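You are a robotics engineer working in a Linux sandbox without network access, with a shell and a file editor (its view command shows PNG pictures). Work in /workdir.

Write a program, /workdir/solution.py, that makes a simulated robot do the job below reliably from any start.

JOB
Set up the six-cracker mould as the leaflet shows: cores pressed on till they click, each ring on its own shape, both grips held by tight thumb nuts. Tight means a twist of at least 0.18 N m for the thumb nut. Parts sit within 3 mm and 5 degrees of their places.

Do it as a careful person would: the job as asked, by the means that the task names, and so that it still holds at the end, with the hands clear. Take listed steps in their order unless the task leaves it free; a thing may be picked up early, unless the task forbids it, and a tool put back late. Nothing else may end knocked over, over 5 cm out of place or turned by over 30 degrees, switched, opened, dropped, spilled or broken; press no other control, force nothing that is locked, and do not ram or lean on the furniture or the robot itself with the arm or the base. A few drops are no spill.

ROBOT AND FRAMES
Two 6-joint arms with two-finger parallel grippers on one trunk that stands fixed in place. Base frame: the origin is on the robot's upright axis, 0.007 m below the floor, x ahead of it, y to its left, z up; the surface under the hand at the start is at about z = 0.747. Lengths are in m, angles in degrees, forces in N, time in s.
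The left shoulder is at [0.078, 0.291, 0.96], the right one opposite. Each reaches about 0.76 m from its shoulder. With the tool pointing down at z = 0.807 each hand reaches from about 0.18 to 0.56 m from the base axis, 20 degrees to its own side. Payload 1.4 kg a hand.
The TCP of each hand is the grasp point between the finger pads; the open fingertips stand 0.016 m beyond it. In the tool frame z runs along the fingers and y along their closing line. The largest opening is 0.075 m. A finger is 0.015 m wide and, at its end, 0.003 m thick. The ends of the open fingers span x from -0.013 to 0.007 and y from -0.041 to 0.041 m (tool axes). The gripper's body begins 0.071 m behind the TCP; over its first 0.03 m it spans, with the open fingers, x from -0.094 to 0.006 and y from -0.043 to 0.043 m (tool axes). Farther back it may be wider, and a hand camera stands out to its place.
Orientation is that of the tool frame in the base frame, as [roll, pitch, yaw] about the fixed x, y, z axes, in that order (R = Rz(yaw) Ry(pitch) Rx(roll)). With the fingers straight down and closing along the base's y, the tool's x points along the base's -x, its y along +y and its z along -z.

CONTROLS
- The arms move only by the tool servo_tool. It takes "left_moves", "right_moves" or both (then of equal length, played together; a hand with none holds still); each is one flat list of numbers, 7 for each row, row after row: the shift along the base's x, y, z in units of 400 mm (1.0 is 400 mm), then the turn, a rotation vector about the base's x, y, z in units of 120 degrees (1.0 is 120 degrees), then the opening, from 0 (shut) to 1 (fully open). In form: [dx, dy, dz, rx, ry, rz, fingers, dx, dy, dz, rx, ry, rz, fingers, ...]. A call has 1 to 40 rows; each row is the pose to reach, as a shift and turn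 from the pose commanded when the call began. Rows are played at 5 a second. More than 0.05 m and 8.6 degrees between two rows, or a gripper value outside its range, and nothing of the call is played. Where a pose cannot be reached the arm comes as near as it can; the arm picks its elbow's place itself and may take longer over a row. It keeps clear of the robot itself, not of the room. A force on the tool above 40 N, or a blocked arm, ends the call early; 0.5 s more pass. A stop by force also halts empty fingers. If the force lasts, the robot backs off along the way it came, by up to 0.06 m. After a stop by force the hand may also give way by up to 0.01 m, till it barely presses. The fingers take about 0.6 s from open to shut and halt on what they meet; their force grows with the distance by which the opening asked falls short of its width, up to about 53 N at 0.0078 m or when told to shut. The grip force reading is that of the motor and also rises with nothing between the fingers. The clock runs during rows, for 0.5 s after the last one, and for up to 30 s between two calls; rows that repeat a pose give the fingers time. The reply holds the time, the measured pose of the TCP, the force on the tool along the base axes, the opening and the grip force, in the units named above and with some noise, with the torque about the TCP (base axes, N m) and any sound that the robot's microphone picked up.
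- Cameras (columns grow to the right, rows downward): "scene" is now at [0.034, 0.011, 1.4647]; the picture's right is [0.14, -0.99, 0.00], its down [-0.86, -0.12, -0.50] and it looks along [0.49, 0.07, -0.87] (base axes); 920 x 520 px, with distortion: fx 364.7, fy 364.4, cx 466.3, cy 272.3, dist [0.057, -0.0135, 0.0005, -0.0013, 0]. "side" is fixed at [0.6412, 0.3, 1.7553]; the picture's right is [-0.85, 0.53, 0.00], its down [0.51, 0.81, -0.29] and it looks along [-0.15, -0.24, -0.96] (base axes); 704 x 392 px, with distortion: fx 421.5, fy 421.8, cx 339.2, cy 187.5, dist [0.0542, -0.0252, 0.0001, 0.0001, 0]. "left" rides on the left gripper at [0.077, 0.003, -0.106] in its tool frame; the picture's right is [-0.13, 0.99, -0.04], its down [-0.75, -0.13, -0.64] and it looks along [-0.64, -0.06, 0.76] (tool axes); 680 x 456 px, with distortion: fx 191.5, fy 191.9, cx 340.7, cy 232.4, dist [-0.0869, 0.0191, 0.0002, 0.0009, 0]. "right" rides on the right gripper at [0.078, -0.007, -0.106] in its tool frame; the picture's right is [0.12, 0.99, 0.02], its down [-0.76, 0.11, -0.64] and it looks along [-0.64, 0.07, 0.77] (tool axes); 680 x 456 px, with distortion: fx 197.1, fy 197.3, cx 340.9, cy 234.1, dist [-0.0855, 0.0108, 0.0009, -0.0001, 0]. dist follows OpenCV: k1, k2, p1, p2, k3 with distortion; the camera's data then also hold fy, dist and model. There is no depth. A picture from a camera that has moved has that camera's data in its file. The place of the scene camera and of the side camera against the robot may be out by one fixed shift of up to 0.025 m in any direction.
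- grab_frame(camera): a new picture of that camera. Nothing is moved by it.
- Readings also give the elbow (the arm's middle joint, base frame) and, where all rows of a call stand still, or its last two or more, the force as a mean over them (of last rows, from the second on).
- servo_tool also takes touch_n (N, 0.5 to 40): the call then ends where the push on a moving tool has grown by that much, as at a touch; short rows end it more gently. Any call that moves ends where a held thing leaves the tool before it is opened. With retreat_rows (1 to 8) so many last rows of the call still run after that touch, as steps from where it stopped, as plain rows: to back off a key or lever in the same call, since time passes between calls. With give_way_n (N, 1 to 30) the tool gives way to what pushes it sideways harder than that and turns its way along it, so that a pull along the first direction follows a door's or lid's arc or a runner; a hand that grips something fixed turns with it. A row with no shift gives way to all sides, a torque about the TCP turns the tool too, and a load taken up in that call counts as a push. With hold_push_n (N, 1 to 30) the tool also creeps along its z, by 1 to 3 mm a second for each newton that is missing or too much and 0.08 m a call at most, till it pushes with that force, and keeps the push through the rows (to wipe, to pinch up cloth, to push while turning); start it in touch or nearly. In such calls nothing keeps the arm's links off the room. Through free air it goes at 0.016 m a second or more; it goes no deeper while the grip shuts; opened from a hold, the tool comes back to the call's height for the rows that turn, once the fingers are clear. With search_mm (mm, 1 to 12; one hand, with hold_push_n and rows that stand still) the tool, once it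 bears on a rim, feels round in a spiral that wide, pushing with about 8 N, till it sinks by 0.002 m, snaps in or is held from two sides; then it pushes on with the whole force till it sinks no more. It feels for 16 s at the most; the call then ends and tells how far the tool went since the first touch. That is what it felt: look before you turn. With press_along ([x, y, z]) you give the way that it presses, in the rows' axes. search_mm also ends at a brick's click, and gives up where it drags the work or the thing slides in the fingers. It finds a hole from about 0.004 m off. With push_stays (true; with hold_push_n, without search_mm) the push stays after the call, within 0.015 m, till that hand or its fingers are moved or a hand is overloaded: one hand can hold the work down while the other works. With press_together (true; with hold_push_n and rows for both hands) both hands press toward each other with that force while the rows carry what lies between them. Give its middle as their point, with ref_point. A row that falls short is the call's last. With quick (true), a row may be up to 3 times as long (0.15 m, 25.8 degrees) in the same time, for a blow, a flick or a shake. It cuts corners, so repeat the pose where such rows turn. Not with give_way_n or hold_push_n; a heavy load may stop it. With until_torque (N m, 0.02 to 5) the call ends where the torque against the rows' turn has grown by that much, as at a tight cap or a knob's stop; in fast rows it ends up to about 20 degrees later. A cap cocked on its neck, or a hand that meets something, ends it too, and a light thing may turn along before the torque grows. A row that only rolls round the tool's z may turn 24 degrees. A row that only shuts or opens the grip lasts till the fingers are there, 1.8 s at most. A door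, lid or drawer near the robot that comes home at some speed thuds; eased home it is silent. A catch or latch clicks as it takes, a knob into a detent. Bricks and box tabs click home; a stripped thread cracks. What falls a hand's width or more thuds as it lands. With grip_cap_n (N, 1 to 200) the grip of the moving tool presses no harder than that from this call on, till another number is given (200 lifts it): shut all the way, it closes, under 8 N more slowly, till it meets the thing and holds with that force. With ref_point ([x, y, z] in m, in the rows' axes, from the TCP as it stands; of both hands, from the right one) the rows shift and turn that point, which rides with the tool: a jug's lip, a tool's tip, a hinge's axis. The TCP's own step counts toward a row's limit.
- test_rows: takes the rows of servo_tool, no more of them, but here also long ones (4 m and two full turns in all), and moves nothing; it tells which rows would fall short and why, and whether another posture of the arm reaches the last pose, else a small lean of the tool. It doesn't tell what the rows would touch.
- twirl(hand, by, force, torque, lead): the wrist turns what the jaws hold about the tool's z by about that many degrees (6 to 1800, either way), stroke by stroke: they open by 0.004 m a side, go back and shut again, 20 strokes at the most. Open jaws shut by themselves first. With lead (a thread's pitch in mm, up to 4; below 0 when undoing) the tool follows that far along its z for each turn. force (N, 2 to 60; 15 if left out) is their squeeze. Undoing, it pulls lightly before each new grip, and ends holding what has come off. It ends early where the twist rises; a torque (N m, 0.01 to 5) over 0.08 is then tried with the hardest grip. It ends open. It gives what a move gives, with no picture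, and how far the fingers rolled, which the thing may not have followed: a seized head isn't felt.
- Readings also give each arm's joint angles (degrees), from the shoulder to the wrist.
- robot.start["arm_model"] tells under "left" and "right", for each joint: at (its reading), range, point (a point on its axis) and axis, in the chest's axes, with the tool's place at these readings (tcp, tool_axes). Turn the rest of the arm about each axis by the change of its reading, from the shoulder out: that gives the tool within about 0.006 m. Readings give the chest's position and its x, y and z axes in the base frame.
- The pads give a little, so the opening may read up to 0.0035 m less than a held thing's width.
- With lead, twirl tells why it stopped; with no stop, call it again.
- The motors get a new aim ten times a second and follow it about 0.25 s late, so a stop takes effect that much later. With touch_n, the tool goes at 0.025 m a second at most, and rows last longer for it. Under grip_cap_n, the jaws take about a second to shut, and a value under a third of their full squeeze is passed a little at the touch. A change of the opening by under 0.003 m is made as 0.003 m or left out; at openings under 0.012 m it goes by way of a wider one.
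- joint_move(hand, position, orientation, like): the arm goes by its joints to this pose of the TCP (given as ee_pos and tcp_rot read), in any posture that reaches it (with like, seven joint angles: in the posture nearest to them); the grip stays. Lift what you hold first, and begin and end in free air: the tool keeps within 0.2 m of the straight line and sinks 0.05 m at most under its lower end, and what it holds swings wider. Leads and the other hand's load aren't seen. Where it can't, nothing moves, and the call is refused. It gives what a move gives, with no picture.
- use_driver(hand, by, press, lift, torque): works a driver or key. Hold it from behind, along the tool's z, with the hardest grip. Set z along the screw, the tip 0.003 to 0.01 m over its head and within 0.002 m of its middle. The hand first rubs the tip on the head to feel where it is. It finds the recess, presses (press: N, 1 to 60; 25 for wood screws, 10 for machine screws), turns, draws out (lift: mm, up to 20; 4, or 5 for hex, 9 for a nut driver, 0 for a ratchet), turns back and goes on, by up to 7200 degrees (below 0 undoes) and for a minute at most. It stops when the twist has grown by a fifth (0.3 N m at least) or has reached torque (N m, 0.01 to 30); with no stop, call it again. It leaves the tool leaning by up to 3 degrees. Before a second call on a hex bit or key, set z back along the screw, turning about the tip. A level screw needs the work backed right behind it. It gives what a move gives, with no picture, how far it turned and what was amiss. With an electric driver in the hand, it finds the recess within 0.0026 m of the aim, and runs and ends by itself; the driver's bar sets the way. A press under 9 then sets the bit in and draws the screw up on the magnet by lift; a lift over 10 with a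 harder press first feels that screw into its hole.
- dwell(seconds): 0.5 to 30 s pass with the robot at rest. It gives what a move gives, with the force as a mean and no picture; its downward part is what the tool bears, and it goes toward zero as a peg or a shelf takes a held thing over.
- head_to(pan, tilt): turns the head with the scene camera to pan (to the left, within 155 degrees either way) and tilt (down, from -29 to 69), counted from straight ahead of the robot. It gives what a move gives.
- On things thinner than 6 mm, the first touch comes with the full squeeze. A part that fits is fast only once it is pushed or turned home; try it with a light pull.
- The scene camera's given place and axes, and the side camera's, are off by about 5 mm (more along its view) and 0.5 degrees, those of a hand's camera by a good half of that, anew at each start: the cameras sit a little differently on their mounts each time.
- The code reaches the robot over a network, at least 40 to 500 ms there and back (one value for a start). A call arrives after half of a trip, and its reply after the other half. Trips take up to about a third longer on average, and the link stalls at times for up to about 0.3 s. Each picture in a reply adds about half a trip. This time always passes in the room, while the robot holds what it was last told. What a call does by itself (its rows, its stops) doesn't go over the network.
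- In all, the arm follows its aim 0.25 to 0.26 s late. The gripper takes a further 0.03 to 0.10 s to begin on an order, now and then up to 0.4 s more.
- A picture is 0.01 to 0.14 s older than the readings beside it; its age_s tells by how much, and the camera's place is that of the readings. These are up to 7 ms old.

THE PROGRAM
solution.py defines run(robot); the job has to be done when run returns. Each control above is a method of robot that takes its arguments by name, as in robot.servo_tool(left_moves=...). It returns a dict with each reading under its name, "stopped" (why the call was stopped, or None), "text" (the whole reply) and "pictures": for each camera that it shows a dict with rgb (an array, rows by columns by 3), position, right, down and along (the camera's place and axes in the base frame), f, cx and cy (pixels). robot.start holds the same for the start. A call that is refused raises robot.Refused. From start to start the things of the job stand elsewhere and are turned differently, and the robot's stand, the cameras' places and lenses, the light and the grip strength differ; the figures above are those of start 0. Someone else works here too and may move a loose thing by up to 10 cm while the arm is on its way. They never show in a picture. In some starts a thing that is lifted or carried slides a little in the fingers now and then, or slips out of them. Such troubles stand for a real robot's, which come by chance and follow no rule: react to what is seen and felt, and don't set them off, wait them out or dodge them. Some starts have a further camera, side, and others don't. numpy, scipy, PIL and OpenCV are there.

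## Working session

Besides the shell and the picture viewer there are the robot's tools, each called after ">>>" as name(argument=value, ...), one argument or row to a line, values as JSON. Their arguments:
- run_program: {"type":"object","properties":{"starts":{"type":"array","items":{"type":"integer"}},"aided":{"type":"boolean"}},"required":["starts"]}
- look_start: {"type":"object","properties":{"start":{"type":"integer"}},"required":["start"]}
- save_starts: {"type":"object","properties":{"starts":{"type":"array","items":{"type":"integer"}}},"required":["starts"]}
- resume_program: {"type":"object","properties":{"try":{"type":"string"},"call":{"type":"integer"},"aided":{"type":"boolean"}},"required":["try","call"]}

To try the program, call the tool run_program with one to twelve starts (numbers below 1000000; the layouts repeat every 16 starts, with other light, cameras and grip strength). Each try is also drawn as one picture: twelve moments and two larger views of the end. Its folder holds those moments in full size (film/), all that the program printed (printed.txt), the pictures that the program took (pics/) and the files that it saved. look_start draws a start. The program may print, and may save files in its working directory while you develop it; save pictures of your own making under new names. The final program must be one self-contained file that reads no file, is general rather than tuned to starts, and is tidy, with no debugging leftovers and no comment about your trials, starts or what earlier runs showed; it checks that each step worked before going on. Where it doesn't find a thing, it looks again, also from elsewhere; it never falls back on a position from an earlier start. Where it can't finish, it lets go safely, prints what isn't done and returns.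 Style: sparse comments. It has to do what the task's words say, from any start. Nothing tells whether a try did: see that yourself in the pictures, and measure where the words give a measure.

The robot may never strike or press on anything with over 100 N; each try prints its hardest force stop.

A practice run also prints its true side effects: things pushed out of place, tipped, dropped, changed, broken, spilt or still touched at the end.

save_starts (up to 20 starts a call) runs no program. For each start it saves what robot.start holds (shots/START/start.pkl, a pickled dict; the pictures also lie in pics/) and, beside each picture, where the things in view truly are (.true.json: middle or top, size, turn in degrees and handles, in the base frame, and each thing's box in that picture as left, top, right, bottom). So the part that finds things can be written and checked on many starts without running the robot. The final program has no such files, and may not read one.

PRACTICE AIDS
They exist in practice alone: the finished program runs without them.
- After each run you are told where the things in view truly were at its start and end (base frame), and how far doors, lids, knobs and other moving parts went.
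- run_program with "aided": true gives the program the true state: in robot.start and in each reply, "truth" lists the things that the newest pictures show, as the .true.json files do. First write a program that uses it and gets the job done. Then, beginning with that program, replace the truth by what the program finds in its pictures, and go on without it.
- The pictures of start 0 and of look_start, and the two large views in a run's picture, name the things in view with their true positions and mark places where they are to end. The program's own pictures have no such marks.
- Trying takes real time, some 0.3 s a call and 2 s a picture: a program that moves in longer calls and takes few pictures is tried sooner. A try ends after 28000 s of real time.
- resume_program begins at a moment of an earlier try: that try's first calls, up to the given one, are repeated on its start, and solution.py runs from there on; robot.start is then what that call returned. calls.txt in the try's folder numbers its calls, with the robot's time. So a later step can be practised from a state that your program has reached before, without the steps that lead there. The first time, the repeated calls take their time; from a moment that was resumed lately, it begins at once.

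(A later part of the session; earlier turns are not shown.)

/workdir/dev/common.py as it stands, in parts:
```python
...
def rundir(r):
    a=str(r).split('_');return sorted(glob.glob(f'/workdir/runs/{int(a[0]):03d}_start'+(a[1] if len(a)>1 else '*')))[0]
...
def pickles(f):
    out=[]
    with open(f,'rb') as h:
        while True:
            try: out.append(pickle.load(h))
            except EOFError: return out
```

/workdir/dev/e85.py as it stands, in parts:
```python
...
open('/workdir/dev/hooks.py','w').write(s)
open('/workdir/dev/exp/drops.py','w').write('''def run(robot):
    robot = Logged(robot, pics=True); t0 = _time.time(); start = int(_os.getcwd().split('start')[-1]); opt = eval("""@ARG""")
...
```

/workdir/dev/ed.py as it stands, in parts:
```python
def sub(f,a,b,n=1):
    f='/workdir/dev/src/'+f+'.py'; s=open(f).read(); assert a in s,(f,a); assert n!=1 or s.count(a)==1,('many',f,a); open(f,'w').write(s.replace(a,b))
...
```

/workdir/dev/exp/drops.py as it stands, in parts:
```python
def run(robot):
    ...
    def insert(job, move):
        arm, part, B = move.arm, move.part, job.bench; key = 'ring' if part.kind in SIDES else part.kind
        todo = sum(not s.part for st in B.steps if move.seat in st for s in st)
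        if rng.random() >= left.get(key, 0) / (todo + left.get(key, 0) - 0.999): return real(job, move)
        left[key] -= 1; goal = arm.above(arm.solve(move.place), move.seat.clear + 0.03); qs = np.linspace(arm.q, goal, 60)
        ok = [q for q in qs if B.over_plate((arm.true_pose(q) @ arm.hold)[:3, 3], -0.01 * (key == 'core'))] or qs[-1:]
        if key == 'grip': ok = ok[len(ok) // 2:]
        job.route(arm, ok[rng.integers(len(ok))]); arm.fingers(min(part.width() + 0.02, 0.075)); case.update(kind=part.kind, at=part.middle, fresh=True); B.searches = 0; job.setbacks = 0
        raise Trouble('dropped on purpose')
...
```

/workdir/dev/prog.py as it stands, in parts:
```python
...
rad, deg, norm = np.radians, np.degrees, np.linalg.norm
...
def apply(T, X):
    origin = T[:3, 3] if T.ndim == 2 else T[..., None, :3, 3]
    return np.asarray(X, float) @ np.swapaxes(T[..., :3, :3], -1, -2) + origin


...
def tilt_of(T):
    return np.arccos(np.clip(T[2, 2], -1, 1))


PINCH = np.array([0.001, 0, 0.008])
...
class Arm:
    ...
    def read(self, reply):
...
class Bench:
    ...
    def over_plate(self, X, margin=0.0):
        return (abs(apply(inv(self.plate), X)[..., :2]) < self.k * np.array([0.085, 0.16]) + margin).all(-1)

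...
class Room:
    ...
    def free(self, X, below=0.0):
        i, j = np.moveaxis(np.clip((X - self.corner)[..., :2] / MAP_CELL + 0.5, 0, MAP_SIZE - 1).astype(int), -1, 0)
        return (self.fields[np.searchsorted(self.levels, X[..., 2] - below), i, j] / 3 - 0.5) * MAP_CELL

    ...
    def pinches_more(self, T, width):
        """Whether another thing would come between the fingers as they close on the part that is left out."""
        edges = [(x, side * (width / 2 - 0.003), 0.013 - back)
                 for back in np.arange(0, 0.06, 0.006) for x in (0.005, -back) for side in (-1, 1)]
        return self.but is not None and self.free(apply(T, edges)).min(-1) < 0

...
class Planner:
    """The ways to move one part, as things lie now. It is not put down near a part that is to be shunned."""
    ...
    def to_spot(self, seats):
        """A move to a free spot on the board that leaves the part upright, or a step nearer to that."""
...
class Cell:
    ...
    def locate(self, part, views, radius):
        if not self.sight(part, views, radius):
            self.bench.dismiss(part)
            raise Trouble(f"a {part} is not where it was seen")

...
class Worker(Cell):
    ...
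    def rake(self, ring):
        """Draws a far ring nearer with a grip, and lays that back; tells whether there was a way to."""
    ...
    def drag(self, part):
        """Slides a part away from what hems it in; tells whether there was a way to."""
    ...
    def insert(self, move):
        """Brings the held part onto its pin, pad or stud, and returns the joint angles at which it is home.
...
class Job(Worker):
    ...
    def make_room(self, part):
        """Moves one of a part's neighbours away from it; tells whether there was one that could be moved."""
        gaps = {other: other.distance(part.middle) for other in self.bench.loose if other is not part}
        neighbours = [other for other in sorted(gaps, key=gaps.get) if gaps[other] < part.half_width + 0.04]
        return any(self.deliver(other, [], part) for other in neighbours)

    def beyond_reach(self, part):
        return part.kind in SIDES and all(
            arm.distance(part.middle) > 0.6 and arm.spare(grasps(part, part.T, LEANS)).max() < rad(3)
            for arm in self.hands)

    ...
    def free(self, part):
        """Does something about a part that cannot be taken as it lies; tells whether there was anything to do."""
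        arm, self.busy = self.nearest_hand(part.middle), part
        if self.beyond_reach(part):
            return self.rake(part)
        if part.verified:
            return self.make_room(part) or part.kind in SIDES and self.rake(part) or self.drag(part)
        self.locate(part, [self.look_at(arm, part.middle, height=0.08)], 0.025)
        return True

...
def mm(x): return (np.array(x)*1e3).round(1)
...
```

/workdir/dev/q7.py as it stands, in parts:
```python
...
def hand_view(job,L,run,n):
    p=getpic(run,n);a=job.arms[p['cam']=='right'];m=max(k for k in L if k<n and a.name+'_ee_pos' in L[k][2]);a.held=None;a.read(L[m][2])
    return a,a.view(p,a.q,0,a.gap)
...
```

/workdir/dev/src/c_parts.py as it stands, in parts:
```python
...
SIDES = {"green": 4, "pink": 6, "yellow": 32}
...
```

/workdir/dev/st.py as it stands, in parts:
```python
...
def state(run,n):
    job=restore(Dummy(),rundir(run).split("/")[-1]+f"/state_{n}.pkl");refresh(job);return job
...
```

```bash
cd /workdir && grep -n -A60 -E "^DROP 681" runs/056_start202/notes.txt | cut -c1-160 | sed -n 15,60p; echo; grep -E "^(RAKE|DRAG|MOVE|TROUBLE|STATE)" runs/056_start197/notes.txt | awk '$2>519' | cut -c1-150 | head -20; echo; grep -E "^(RAKE|DRAG|MOVE|TROUBLE|audit)" runs/056_start199/notes.txt | awk '$2>560' | cut -c1-170 | head -50; cat dev/hooks.py | head -80
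```

```text
390-  set down [0.5 0.2 1.6] tilt 91
391-MOVE 702 pink [585.1 134.4 780.3] tilt 90 cost 2.3 ('left', 50, -60, 'None', [347.1, -85.5, 772.3], -149, 39)
392-  align 1 [-1.5  0.   0. ]
393-  locate pink [ 1.1 -0.7 -0. ] tilt 0 merit 0.20
394-TROUBLE 704 a pink ring is not where it was seen ['advance', '<genexpr>', 'deliver', 'take', 'locate']
395-plate [ 0.  -0.  -0.   0.   0.   1.7] 0.82
396-stray pink ring [579.6 129.8 785.5] area 299 score 0.99
397-STATE 709 6 5 0 0
398-  align 0 [0. 0. 0.]
399-  locate pink [ 4.1  5.2 -3. ] tilt 90 merit 0.74
400-MOVE 713 pink [583.8 135.1 782.5] tilt 90 cost 2.8 ('left', 50, -58, 'None', [346.5, -84.1, 772.3], -165, 39)
401-  align 0 [0. 0. 0.]
402-  locate pink [ 1.4 -1.2 -1.8] tilt 90 merit 0.87
403-  locate pink [ 0.5 -2.7 -1.1] tilt 89 merit 0.57
404-  landed [-2.4  1.6  1.8] opening 72.2
405-TROUBLE 719 the fingers did not close on a pink ring ['advance', '<genexpr>', 'deliver', 'take']
406-plate [-0.1  0.  -0.   0.   0.  -0.5] 0.82
407-stray pink ring [582.7 131.2 785.5] area 303 score 1.00
408-STATE 727 6 5 0 0
409-  align 0 [0. 0. 0.]
410-  locate pink [ 4.9  4.9 -4. ] tilt 90 merit 0.68
411-MOVE 731 pink [587.7 136.1 781.4] tilt 90 cost 5.7 ('left', 40, 30, 'None', [504.9, 146.9, 787.1], -90, 40)
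412-  align 0 [0. 0. 0.]
413-  locate pink [-1.6 -0.  -0.5] tilt 90 merit 0.89
414-  locate pink [ 5.7  2.5 -4.7] tilt 90 merit 0.76
415-  landed [-7.7  0.2  4.2] opening 39.3
416-  locate pink [-1.9 -0.8  1.6] tilt 90 merit 0.84
417-  landed [ 3.4  0.3 -2.1] opening 39.3
418-  held [ 0.2 -0.2  0.9] [-0.   0.8  0.4] merit 0.81 gap -1.7
419-  held [-0.1 -0.   0.1] [-0.  -0.4  0.1] merit 0.68 gap -1.7
420-  set down [-0.8  2.  -1.1] tilt 90
421-MOVE 749 pink [503.9 147.8 780.3] tilt 90 cost 2.9 ('left', 45, 1, 'None', [345.4, -101.4, 772.3], -149, 39)
422-  align 1 [0.  4.5 0. ]
423-  locate pink [-0.6  0.5 -0. ] tilt 0 merit 0.24
424-  locate pink [ 1.9 -0.1 -1.8] tilt 0 merit 0.18
425-  landed [-1.1  1.3 -0.7] opening 72.2
426-TROUBLE 755 the fingers did not close on a pink ring ['advance', '<genexpr>', 'deliver', 'take']
427-plate [-0.  -0.  -0.   0.   0.  -0.4] 0.83
428-stray pink ring [485.2 140.8 785.5] area 311 score 0.93
429-STATE 763 6 5 0 0
430-  align 1 [0.  1.5 0. ]
431-  locate pink [ 4.9  4.6 -3.9] tilt 91 merit 0.72
432-MOVE 767 pink [490.1 145.4 781.5] tilt 91 cost 3.5 ('left', 40, -61, 'None', [344.8, -100.0, 772.3], -165, 39)
433-  align 1 [0. 0. 0.]
434-  locate pink [ 0.2 -0.2 -1.8] tilt 90 merit 0.78
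435-  locate pink [ 0.2 -2.7 -0.4] tilt 89 merit 0.62

STATE 520 6 0 0 0
MOVE 524 green [604.9 146.3 785.1] tilt 9 cost inf False
RAKE 524 green ring [604.9 146.3 785.1] cost -4.9 ('right', [[528.1, 57.7, 812.8], [512.3, 39.6, 812.8]], 49, np.float64(50.0), np.float64(35.0))
STATE 547 6 0 0 0
MOVE 551 green [605.  145.9 785.2] tilt 9 cost inf False
RAKE 551 green ring [605.  145.9 785.2] cost -4.9 ('right', [[528.1, 57.3, 812.8], [512.4, 39.1, 812.8]], 49, np.float64(50.0), np.float64(35.0))
STATE 574 6 0 0 0
MOVE 578 green [605.2 145.9 784.7] tilt 8 cost inf False
RAKE 578 green ring [605.2 145.9 784.7] cost -4.9 ('right', [[528.2, 57.3, 812.8], [512.5, 39.2, 812.8]], 49, np.float64(50.0), np.float64(35.00000000
STATE 601 6 0 0 0
MOVE 605 green [605.2 146.  784.6] tilt 9 cost inf False
RAKE 605 green ring [605.2 146.  784.6] cost -4.9 ('right', [[528.3, 57.4, 812.8], [512.5, 39.3, 812.8]], 49, np.float64(50.0), np.float64(35.0))
STATE 628 6 0 0 0
MOVE 632 green [605.  146.1 784.7] tilt 8 cost inf False
RAKE 632 green ring [605.  146.1 784.7] cost -4.9 ('right', [[528.1, 57.5, 812.8], [512.4, 39.4, 812.8]], 49, np.float64(50.0), np.float64(35.0))
STATE 655 6 0 0 0
MOVE 659 green [604.9 145.7 784.8] tilt 8 cost inf False
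RAKE 659 green ring [604.9 145.7 784.8] cost -4.9 ('right', [[528.0, 57.1, 812.8], [512.3, 39.0, 812.8]], 49, np.float64(50.0), np.float64(35.0))
STATE 682 6 0 0 0
MOVE 686 green [605.  146.2 784.7] tilt 8 cost inf False

MOVE 562 yellow [770.2   8.7 745.3] tilt 0 cost inf False
RAKE 562 yellow ring [770.2   8.7 745.3] cost -3.2 ('right', [[669.6, -59.8, 786.6], [649.7, -73.3, 786.6]], 34, np.float64(50.0), np.float64(39.00000000000003))
MOVE 587 yellow [767.4   7.4 745.3] tilt 0 cost inf False
RAKE 587 yellow ring [767.4   7.4 745.3] cost -3.4 ('right', [[649.4, -22.5, 786.6], [626.1, -28.4, 786.6]], 14, np.float64(50.0), np.float64(39.00000000000003))
MOVE 612 yellow [766.9   7.4 745.3] tilt 0 cost inf False
RAKE 612 yellow ring [766.9   7.4 745.3] cost -3.5 ('right', [[648.9, -22.6, 786.6], [625.6, -28.5, 786.6]], 14, np.float64(50.0), np.float64(39.00000000000003))
MOVE 637 yellow [766.6   6.6 745.3] tilt 0 cost inf False
RAKE 637 yellow ring [766.6   6.6 745.3] cost -3.5 ('right', [[648.6, -23.3, 786.6], [625.3, -29.1, 786.6]], 14, np.float64(50.0), np.float64(39.00000000000003))
MOVE 662 yellow [763.9   5.8 745.3] tilt 0 cost inf False
RAKE 662 yellow ring [763.9   5.8 745.3] cost -3.6 ('right', [[645.8, -24.1, 786.6], [622.6, -30.0, 786.6]], 14, np.float64(50.0), np.float64(39.00000000000003))
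MOVE 687 yellow [763.    4.9 745.3] tilt 0 cost inf False
RAKE 687 yellow ring [763.    4.9 745.3] cost -3.6 ('right', [[645.0, -24.9, 786.6], [621.7, -30.8, 786.6]], 14, np.float64(50.0), np.float64(39.00000000000003))
MOVE 712 yellow [749.8   1.4 745.3] tilt 0 cost inf False
RAKE 712 yellow ring [749.8   1.4 745.3] cost -4.3 ('right', [[652.0, -65.5, 794.9], [632.2, -79.0, 794.9]], 34, np.float64(50.0), np.float64(35.00000000000003))
MOVE 737 yellow [749.6   0.5 745.3] tilt 0 cost inf False
RAKE 737 yellow ring [749.6   0.5 745.3] cost -4.3 ('right', [[651.8, -66.2, 794.9], [631.9, -79.8, 794.9]], 34, np.float64(50.0), np.float64(35.0))
MOVE 762 yellow [749.4  -0.1 745.3] tilt 0 cost inf False
RAKE 762 yellow ring [749.4  -0.1 745.3] cost -4.3 ('right', [[651.5, -66.8, 794.9], [631.7, -80.3, 794.9]], 34, np.float64(50.0), np.float64(35.0))
MOVE 787 yellow [749.4  -1.1 745.3] tilt 0 cost inf False
RAKE 787 yellow ring [749.4  -1.1 745.3] cost -4.3 ('right', [[634.5, -30.1, 794.9], [611.3, -36.0, 794.9]], 14, np.float64(50.0), np.float64(35.00000000000003))
MOVE 812 yellow [743.5  -7.8 745.3] tilt 0 cost inf False
RAKE 812 yellow ring [743.5  -7.8 745.3] cost -4.6 ('right', [[628.5, -36.3, 794.9], [605.2, -42.1, 794.9]], 13, np.float64(50.0), np.float64(35.0))
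MOVE 837 yellow [720.2 -19.  749.8] tilt 2 cost inf False
RAKE 837 yellow ring [720.2 -19.  749.8] cost -5.4 ('right', [[605.8, -47.2, 795.2], [568.0, -56.5, 795.2]], 13, np.float64(45.0), np.float64(30.000000000000057))
MOVE 859 yellow [720.2 -19.  749.8] tilt 1 cost inf False
RAKE 859 yellow ring [720.2 -19.  749.8] cost -5.4 ('right', [[605.8, -47.2, 795.2], [567.9, -56.6, 795.2]], 13, np.float64(45.0), np.float64(30.00000000000003))
MOVE 881 yellow [721.4 -19.2 748.7] tilt 0 cost inf False
RAKE 881 yellow ring [721.4 -19.2 748.7] cost -5.5 ('right', [[607.0, -47.3, 795.2], [566.2, -57.3, 795.2]], 13, np.float64(45.0), np.float64(30.000000000000057))
MOVE 903 yellow [721.3 -19.2 748.7] tilt 0 cost inf False
RAKE 903 yellow ring [721.3 -19.2 748.7] cost -5.5 ('right', [[606.9, -47.3, 795.2], [566.1, -57.3, 795.2]], 13, np.float64(45.0), np.float64(30.000000000000057))
MOVE 925 yellow [720.3 -19.1 749.8] tilt 1 cost inf False
RAKE 925 yellow ring [720.3 -19.1 749.8] cost -5.4 ('right', [[605.9, -47.2, 795.2], [568.0, -56.6, 795.2]], 13, np.float64(45.0), np.float64(30.00000000000003))
MOVE 947 yellow [720.2 -19.  749.8] tilt 1 cost inf False
RAKE 947 yellow ring [720.2 -19.  749.8] cost -5.4 ('right', [[605.8, -47.2, 795.2], [568.0, -56.5, 795.2]], 13, np.float64(45.0), np.float64(30.00000000000003))
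MOVE 969 yellow [721.3 -19.2 748.6] tilt 0 cost inf False
RAKE 969 yellow ring [721.3 -19.2 748.6] cost -5.5 ('right', [[606.9, -47.3, 795.2], [566.1, -57.3, 795.2]], 13, np.float64(45.0), np.float64(30.000000000000057))
MOVE 991 yellow [720.4 -19.1 749.8] tilt 1 cost inf False
RAKE 991 yellow ring [720.4 -19.1 749.8] cost -5.4 ('right', [[606.0, -47.3, 795.2], [568.1, -56.6, 795.2]], 13, np.float64(45.0), np.float64(30.00000000000003))
MOVE 1013 yellow [721.4 -19.2 748.6] tilt 0 cost inf False
RAKE 1013 yellow ring [721.4 -19.2 748.6] cost -5.5 ('right', [[606.9, -47.3, 795.2], [566.1, -57.3, 795.2]], 13, np.float64(45.0), np.float64(30.00000000000003))
MOVE 1035 yellow [721.4 -19.1 748.6] tilt 0 cost inf False
RAKE 1035 yellow ring [721.4 -19.1 748.6] cost -5.5 ('right', [[607.0, -47.2, 795.2], [566.2, -57.2, 795.2]], 13, np.float64(45.0), np.float64(30.00000000000003))
MOVE 1057 yellow [720.3 -19.  749.8] tilt 1 cost inf False
RAKE 1057 yellow ring [720.3 -19.  749.8] cost -5.4 ('right', [[605.9, -47.2, 795.2], [568.1, -56.5, 795.2]], 13, np.float64(45.0), np.float64(30.00000000000003))
MOVE 1079 yellow [720.2 -19.1 749.8] tilt 2 cost inf False
RAKE 1079 yellow ring [720.2 -19.1 749.8] cost -5.4 ('right', [[605.8, -47.3, 795.2], [568.0, -56.6, 795.2]], 13, np.float64(45.0), np.float64(30.00000000000003))
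MOVE 1101 yellow [721.4 -19.2 748.6] tilt 0 cost inf False
RAKE 1101 yellow ring [721.4 -19.2 748.6] cost -5.5 ('right', [[607.0, -47.2, 795.2], [566.2, -57.3, 795.2]], 13, np.float64(45.0), np.float64(30.00000000000003))
MOVE 1123 yellow [721.4 -19.1 748.6] tilt 0 cost inf False
RAKE 1123 yellow ring [721.4 -19.1 748.6] cost -5.5 ('right', [[606.9, -47.2, 795.2], [566.2, -57.2, 795.2]], 13, np.float64(45.0), np.float64(30.00000000000003))
# ======== dev only
import pickle as _pk, os as _os, time as _time, traceback as _tb
np.set_printoptions(precision=4, suppress=True, linewidth=170)
class Logged:
    def __init__(s, r, pics=False):
        _R[0] = s; s._t0 = _time.time(); s.limit = 1e9; s._pics = pics; s._r = r; s.start = r.start; s.Refused = r.Refused; s.n = 0; s.truth = r.start.get('truth'); s.last = r.start
        s._f = open('log.pkl', 'wb'); _pk.dump((0, 'start', {}, {a: b for a, b in r.start.items() if a != 'pictures'}), s._f)
    def __getattr__(s, name):
        def call(**k):
            if _time.time() - s._t0 > s.limit: raise RuntimeError('time limit')
            s.n += 1
            try: r = getattr(s._r, name)(**k)
            except s.Refused as e:
                _pk.dump((s.n, name, k, {'refused': str(e)}), s._f); s._f.flush(); raise
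            if r.get('truth'): s.truth = r['truth']
            if s._pics and name == 'grab_frame':
                p = dict(r['pictures'][k['camera']]); p['rgb'] = cv2.imencode('.png', np.asarray(p['rgb'], np.uint8))[1]; p['cam'] = k['camera']
                _os.makedirs('kept', exist_ok=True); _pk.dump(p, open(f'kept/{s.n}.pkl', 'wb'))
            if 'left_ee_pos' in r: s.last = r
            _pk.dump((s.n, name, k, {a: b for a, b in r.items() if a != 'pictures'}), s._f); s._f.flush()
            return r
        return call
def note(*a):
    with open('notes.txt', 'a') as f: print(*a, file=f)
def keep(name, x):
    with open(name + '.pkl', 'ab') as f: _pk.dump(x, f)
class _P(_pk.Pickler):
    def persistent_id(s, o):
        if isinstance(o, Logged): return '#robot'
        if isinstance(o, type) and globals().get(o.__name__) is o and o.__module__ == Logged.__module__: return o.__name__
    def reducer_override(s, o):
        if type(o).__module__ == Logged.__module__ and globals().get(type(o).__name__) is type(o):
            import copyreg; return copyreg._reconstructor, (type(o), object, None), o.__dict__
        return NotImplemented
def save(job, label=''):
    r = job.robot; r.dwell(seconds=0.5)
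    B = job.bench; keep = B.backdrop; B.backdrop = None if keep is None else keep.astype(np.uint8)
    with open(f'state_{r.n}.pkl', 'wb') as f: _P(f).dump(job)
    B.backdrop = keep
    note('STATE', r.n, label)
def restore(robot, path):
    class U(_pk.Unpickler):
        def persistent_load(s, i): return robot if i == '#robot' else globals()[i]
    robot.n = int(path.split('_')[-1][:-4])
    return U(open('/workdir/runs/' + path, 'rb')).load()
def mm(x): return (np.array(x) * 1e3).round(1)
_R = [None]
def snap(view, items, label, half=None):
    try:
        pts = [view.project(apply(T, outline(view, shape, T, gap=2.0)[0])) for shape, T in items]
        al = np.vstack(pts); H, W = view.blind.shape; al = al[(al[:, 0] > 0) & (al[:, 0] < W) & (al[:, 1] > 0) & (al[:, 1] < H)]
        c = (al.min(0) + al.max(0)) / 2 if len(al) else np.array([W, H]) / 2
        h = int(half or (max(np.ptp(al, axis=0).max() * 0.55 + 15, 36) if len(al) else 200)); S = 480 if half else 240
        x0, y0 = int(c[0]) - h, int(c[1]) - h; k = S / (2 * h)
        im = np.pad(view.rgb[..., ::-1].astype(np.uint8), ((600, 600), (600, 600), (0, 0)))[y0 + 600:y0 + 2 * h + 600, x0 + 600:x0 + 2 * h + 600]
        im = cv2.resize(im, (S, S), interpolation=cv2.INTER_CUBIC)
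        for u in (al - [x0, y0] + .5) * k - .5: cv2.circle(im, tuple((u * 16).astype(int)), 8, (255, 255, 0), -1, cv2.LINE_AA, 4)
        n = _R[0].n; cv2.putText(im, f'{n} {label}', (3, 14), 0, 0.45, (0, 255, 0), 1, cv2.LINE_AA)
        _os.makedirs('snaps', exist_ok=True); i = len(_os.listdir('snaps'))
        cv2.imwrite(f'snaps/{i:04d}_{n}_{label.split()[0]}.jpg', im, [cv2.IMWRITE_JPEG_QUALITY, 88])
    except Exception as e: note('snap failed', e)
_KIND = {'mould core': 'core', 'thumb nut': 'nut', 'wooden grip': 'grip', 'round ring': 'yellow', 'square ring': 'green', 'six-sided ring': 'pink'}
def audit(cell):
    T = [t for t in cell.robot.truth or [] if t['name'] in _KIND]; B = cell.bench; pairs = []
    for t in T:
        c = [p for p in B.parts if p.kind == _KIND[t['name']]]
        if c: pairs.append((t, min(c, key=lambda p: norm(p.middle - t['centre']))))
    if not pairs: return
    d = np.median([p.middle - t['centre'] for t, p in pairs], 0); out = []; used = []
    for t in T:
        c = [p for p in B.parts if p.kind == _KIND[t['name']] and p not in used and norm(p.middle - d - t['centre']) < 0.014]
        if c: used.append(min(c, key=lambda p: norm(p.middle - d - t['centre'])))
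        else: out.append(f"MISSED {_KIND[t['name']]} {t['centre']} t{t['tilt']}")
    out += [f'EXTRA {p.kind} {p.middle.round(3)}' for p in B.loose if p not in used]
    if out: note('audit', cell.robot.n, '; '.join(out))
def refresh(job):
    for p in job.bench.parts:
        q = Part(p.kind, job.bench.k, p.T)
        for a, b in q.__dict__.items():
            if a in ('shape', 'body', 'bulk', 'pinch', 'half_height') or a not in p.__dict__: setattr(p, a, b)
```

```bash
cd /workdir && cat dev/w1.py; cat dev/q7.py dev/st.py; ls runs/056_start199 runs/056_start199/film
```

```text
# plate and board shift between first and last overview of unaided runs
import sys,glob,json,runpy,numpy as np,cv2
G=runpy.run_path('/workdir/dev/final_v13.py');globals().update({k:v for k,v in G.items() if not k.startswith('__')})
def pic(f):
    p=json.load(open(f[:-4]+'.json'));p['rgb']=cv2.imread(f)[...,::-1];return p
tiles=[]
for d in sorted(glob.glob(f'/workdir/runs/{sys.argv[1]}_start*')):
    F=sorted(glob.glob(d+'/pics/*_scene.png'),key=lambda f:int(f.split('/')[-1].split('_')[0]))
    last=pic(F[-1]);out=[]
    for f in F:
        p=pic(f)
        if norm(np.array(p['along'])-last['along'])>0.01: continue
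        v=View(p,camera_pose(p),Palette());fit=find_plate(v,0.775,1,0.15)
        if fit and fit.share>0.6: break
    c=v.on_level(v.project(fit.T[:3,3]),0.775)[0];k=norm(c-v.eye)/norm(fit.T[:3,3]-v.eye)
    B=Bench(pose(c,rot_z(yaw_of(fit.T))),k);B.learn_colours([v]);B.find_board(v);B.survey(v);B.learn_colours([v]);P0,B0=B.plate,B.board;B.parts=[]
    for s in B.seats:
        s.part=Part(s.kind,k,B.plate@s.place);s.part.seat=s;s.done=True;B.parts.append(s.part)
    w=View(last,camera_pose(last),v.palette);B.track_plate(w);B.track_plate(w);B.fit_board(w)
    a,b=difference(B.plate,P0),difference(B.board,B0)
    print(d[-8:],f.split('/')[-1],'plate %.0f mm %.1f deg, board %.0f mm %.1f deg'%(1e3*norm(a[:2]),deg(a[5]),1e3*norm(b[:2]),deg(b[5])))
    u=w.project(B.plate[:3,3]).astype(int);t=cv2.resize(last['rgb'][u[1]-50:u[1]+50,u[0]-100:u[0]+100,::-1],None,fx=1.6,fy=1.6,interpolation=cv2.INTER_CUBIC);cv2.putText(t,d[-3:],(2,14),0,.5,(0,255,0));tiles.append(t)
tiles+=[0*tiles[0]]*(-len(tiles)%4)
cv2.imwrite('/workdir/dev/t.png',np.vstack([np.hstack(tiles[i:i+4]) for i in range(0,len(tiles),4)]))
# tighten: plate-based point vs direct nut fit
from st import *
import st,glob,re
def hand_view(job,L,run,n):
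    p=getpic(run,n);a=job.arms[p['cam']=='right'];m=max(k for k in L if k<n and a.name+'_ee_pos' in L[k][2]);a.held=None;a.read(L[m][2])
    return a,a.view(p,a.q,0,a.gap)
if __name__=='__main__':
  ims=[]
  for d in sorted(glob.glob('runs/040_*')):
    run='40_'+d.split('start')[1];L={n:(name,k,r) for n,name,k,r in pickles(d+'/log.pkl')};o=[]
    for l in open(d+'/notes.txt'):
        if l.startswith('STATE'): s=int(l.split()[1])
        if l.startswith('tighten'):
            job=state(run,s);B=job.bench;seat=[x for x in B.steps[3] if str(x).startswith(l.split()[1])][0]
            n=min(k for k in L if k>s and L[k][0]=='grab_frame');a,v=hand_view(job,L,run,n)
            P=job.plate_seen(v)@seat.place;f=Fit([v],seat.part.shape,P,[.005,.005,.001,1e-3,1e-3,1e-3],(),(12,8,5,3,2));R=rot_z(azimuth_of(v.tool))
            o.append(f"{n} {mm((P-B.plate@seat.place)[:3,3]@R).round()} nut{mm((f.T-P)[:2,3]@R[:2,:2]).round()}")
    print(run,*o[:3],sep=' | ')
import sys; sys.path.insert(0,'/workdir/dev')
import types
src=open('/workdir/dev/prog.py').read()+'\n'+open('/workdir/dev/hooks.py').read()
exec(compile(src,'prog','exec'),globals())
from common import rundir,pickles,getpic
class Dummy:
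    Refused=Exception
def state(run,n):
    job=restore(Dummy(),rundir(run).split("/")[-1]+f"/state_{n}.pkl");refresh(job);return job
KIND=_KIND
def snap(*a,**k): pass
NOTES=[]
def note(*a): NOTES.append(' '.join(map(str,a)))
runs/056_start199:
calls.txt
film
film.png
kept
log.pkl
notes.txt
out.txt
pics
printed.txt
snaps
solution.py
state_1013.pkl
state_102.pkl
state_1035.pkl
state_1057.pkl
state_1079.pkl
state_1101.pkl
state_1123.pkl
state_1145.pkl
state_1164.pkl
state_1182.pkl
state_1208.pkl
state_1227.pkl
state_1249.pkl
state_1271.pkl
state_1296.pkl
state_131.pkl
state_161.pkl
state_180.pkl
state_184.pkl
state_247.pkl
state_282.pkl
state_314.pkl
state_345.pkl
state_396.pkl
state_417.pkl
state_438.pkl
state_462.pkl
state_483.pkl
state_497.pkl
state_501.pkl
state_538.pkl
state_562.pkl
state_587.pkl
state_60.pkl
state_612.pkl
state_637.pkl
state_662.pkl
state_687.pkl
state_712.pkl
state_737.pkl
state_762.pkl
state_787.pkl
state_812.pkl
state_82.pkl
state_837.pkl
state_859.pkl
state_881.pkl
state_903.pkl
state_925.pkl
state_947.pkl
state_969.pkl
state_991.pkl

runs/056_start199/film:
00_0s.png
01_146s.png
02_338s.png
03_691s.png
04_1065s.png
05_1373s.png
06_1680s.png
07_1881s.png
08_2183s.png
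09_2475s.png
10_2578s.png
11_2729s.png
```

```bash
cd /workdir && ls dev/exp && cat dev/build.py && cat dev/exp/full.py && cat dev/ed.py && ls dev/e8*.py && grep -n "grip" dev/src/g_plan.py | cut -c1-140
```

```text
base.txt
body.py
body2.py
core1.py
core2.py
data.py
drag.py
drag1.py
drag2.py
drops.py
full.py
hand.py
load.py
nut1.py
settle.py
import glob,sys,os
src=''.join(open(f).read() for f in sorted(glob.glob('/workdir/dev/src/*.py')))
open('/workdir/dev/prog.py','w').write(src+'\ndef note(*a): pass\ndef mm(x): return (np.array(x)*1e3).round(1)\ndef snap(*a,**k): pass\n')
if len(sys.argv)>1:
    if sys.argv[1]=='final': open('/workdir/solution.py','w').write(''.join(l for l in src.splitlines(True) if not l.rstrip().endswith('# dev')))
    else: open('/workdir/solution.py','w').write(src+'\n\n'+open('/workdir/dev/hooks.py').read()+'\n\n'+open(f'/workdir/dev/exp/{sys.argv[1]}.py').read().replace('@ARG',(sys.argv+[''])[2]))
def run(robot):
    robot = Logged(robot, pics=True); t0 = _time.time(); start = int(_os.getcwd().split('start')[-1]); arg = """@ARG"""
    opt = eval(arg) if arg.startswith('{') else {'state': arg} if arg else {}
    robot.limit = opt.get('limit', 1e9); globals()['MOST_SETBACKS'] = opt.get('troubles', 4)
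    try:
        if 'state' in opt:
            st = opt['state']; job = restore(robot, st[start] if isinstance(st, dict) else st); refresh(job); exec(opt.get('do', ''), dict(globals(), job=job, B=job.bench, only=lambda i: (job.work(lambda: all(s.finished for s in job.bench.steps[i]), job.advance, job.bench.steps[i]), 1 / 0)))
        else: job = Job(robot); job.prepare()
        if start in opt.get('flip', ()):
            real = is_reversed; globals()['is_reversed'] = lambda v, p: real(v, p) != (p.kind == 'nut')
            nut = min((p for p in job.bench.loose if p.kind == 'nut'), key=lambda p: p.middle[1] * (-1) ** start)
            for _ in range(4):
                if not job.attempt(job.inspect, nut) or nut.upright or not job.attempt(job.deliver, nut, []): break
            globals()['is_reversed'] = real; nut.inspected = False; note('FLIPPED', robot.n)
        job.skip = opt.get(start, 0)
        job.assemble()
    except Exception: note(_tb.format_exc()); print(_tb.format_exc()[-200:])
    note('END calls', robot.n, 't', robot.last.get('t'), 'real %.0f cpu %.0f' % (_time.time() - t0, _time.process_time()), 'not done:', [str(s) for s in job.bench.seats if not s.done])
def sub(f,a,b,n=1):
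    f='/workdir/dev/src/'+f+'.py'; s=open(f).read(); assert a in s,(f,a); assert n!=1 or s.count(a)==1,('many',f,a); open(f,'w').write(s.replace(a,b))
def between(f,a,z,b):
    f='/workdir/dev/src/'+f+'.py'; s=open(f).read(); i=s.index(a); j=s.index(z,i) if z else len(s); open(f,'w').write(s[:i]+b+s[j:])
dev/e80.py
dev/e81.py
dev/e82.py
dev/e83.py
dev/e84.py
dev/e85.py
93:    up, aside = (0.011, 0.022) if part.kind == "grip" else (0, 0.004)
162:        if lying and part.kind == "grip":
184:        if self.part.kind == "grip":
194:        if self.part.lying and self.part.kind == "grip":
221:        """The arm, lean and run of azimuths that turn a nut at this point farthest clockwise in one grip."""
235:    def rakings(self, grip):
236:        """Ways to draw a ring nearer with a grip, held by one end, that slopes into it. Their place is a path."""
237:        ring, source = self.part, Planner(self.bench, self.hands, grip)
240:            (cost,), (pick,) = source.best_by_lean(arm, grip.T, lean)
243:            end = grip.middle + grip.body.offsets[0] * heading(azimuth_of(pick)) - grip.half_height * UP
252:                yield Move(cost + more, arm, grip, lean, pick, path)
280:        """A grip that stands on its side is taken by its faces and put down aslant, so that it falls flat."""
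```

```bash
cd /workdir && cat > dev/e86.py <<'E'
from ed import *
sub('g_plan','up, aside = (0.011, 0.022) if part.kind == "grip" else (0, 0.004)','up, aside = (0, 0.004) if part.small else (part.half_width - 0.007, part.body.radius / 3)')
sub('g_plan','if lying and part.kind == "grip":','if lying and not part.small:')
sub('g_plan','if self.part.lying and self.part.kind == "grip":','if self.part.lying and not self.part.small:')
sub('g_plan','"""A grip that stands on its side is taken by its faces and put down aslant, so that it falls flat."""','"""A grip or a ring on its side is taken by its faces and put down aslant, so that it falls flat."""')
sub('g_plan','''        return self.but is not None and self.free(apply(T, edges)).min(-1) < 0''','''        may_enclose = not self.but or self.but.kind in SIDES and self.but.guesses  # a ring may fall over a core
        return not may_enclose and self.free(apply(T, edges)).min(-1) < 0''')
sub('j_job','''        if self.beyond_reach(part):
            return self.rake(part)
        if part.verified:
            return self.make_room(part) or part.kind in SIDES and self.rake(part) or self.drag(part)
''','''        if self.beyond_reach(part):
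            return self.rake(part)
        if part.verified:
            may_rake = part.kind in SIDES and not self.bench.over_plate(part.middle)
            return self.make_room(part) or may_rake and self.rake(part) or self.drag(part)
''')
E
python3 dev/e86.py && python3 dev/build.py && cat > /tmp/t1.py <<'E'
import sys; sys.path.insert(0,'/workdir/dev')
from q7 import *
for run,s,kind,c,R in (('56_197',520,'green',[0.6049,0.1463,0.7851],None),('56_202',683,'pink',None,None),('56_202',709,'pink',None,None)):
    job=state(run,s);B=job.bench;L={n:(name,k,r) for n,name,k,r in pickles(rundir(run)+'/log.pkl')}
    p=[p for p in B.loose if p.guesses][0]
    vs=[hand_view(job,L,run,n)[1] for n in [k for k in L if k>s and L[k][0]=='grab_frame'][:2]]
    job.locate(p,vs,0.008);p.inspected=True
    m=Planner(B,job.hands,p).to_spot([x for x in B.steps[1] if x.kind==kind and not x.part])
    print(run,p,mm(p.middle),deg(tilt_of(p.T)).round(),m.cost, m.cost<np.inf and (m.arm.name,deg(m.lean),mm(apply(m.pick,PINCH)-p.middle),mm(m.place[:3,3])))
E
python3 /tmp/t1.py
```

```text
56_197 green ring [604.8 146.3 785.3] 10.0 0.5217072075120862 ('left', np.float64(29.999999999999996), array([0.2, 0.4, 3. ]), array([383.1, 256.7, 774.1]))
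56_202 pink ring [546.3  15.4 795.6] 90.0 3.327227899240804 ('left', np.float64(45.0), array([ 0. ,  0. , 20.6]), array([577.8, 135.9, 786.3]))
56_202 pink ring [584.1 135.5 782.6] 90.0 3.3893792124272353 ('left', np.float64(45.0), array([ 0. ,  0. , 20.6]), array([498.2, 140.7, 786.3]))
```

```bash
cd /workdir && python3 - <<'E'
f='dev/exp/drops.py';s=open(f).read()
s=s.replace("        if key == 'grip': ok = ok[len(ok) // 2:]\n","        if rng.random() < opt.get('anywhere', 0): ok = qs[:40]\n")
open(f,'w').write(s)
E
python3 dev/build.py drops "{'limit':5000,'anywhere':0.5,'drops':{'core':2,'ring':5,'grip':2,'nut':1}}"
```

```text
(no output)
```

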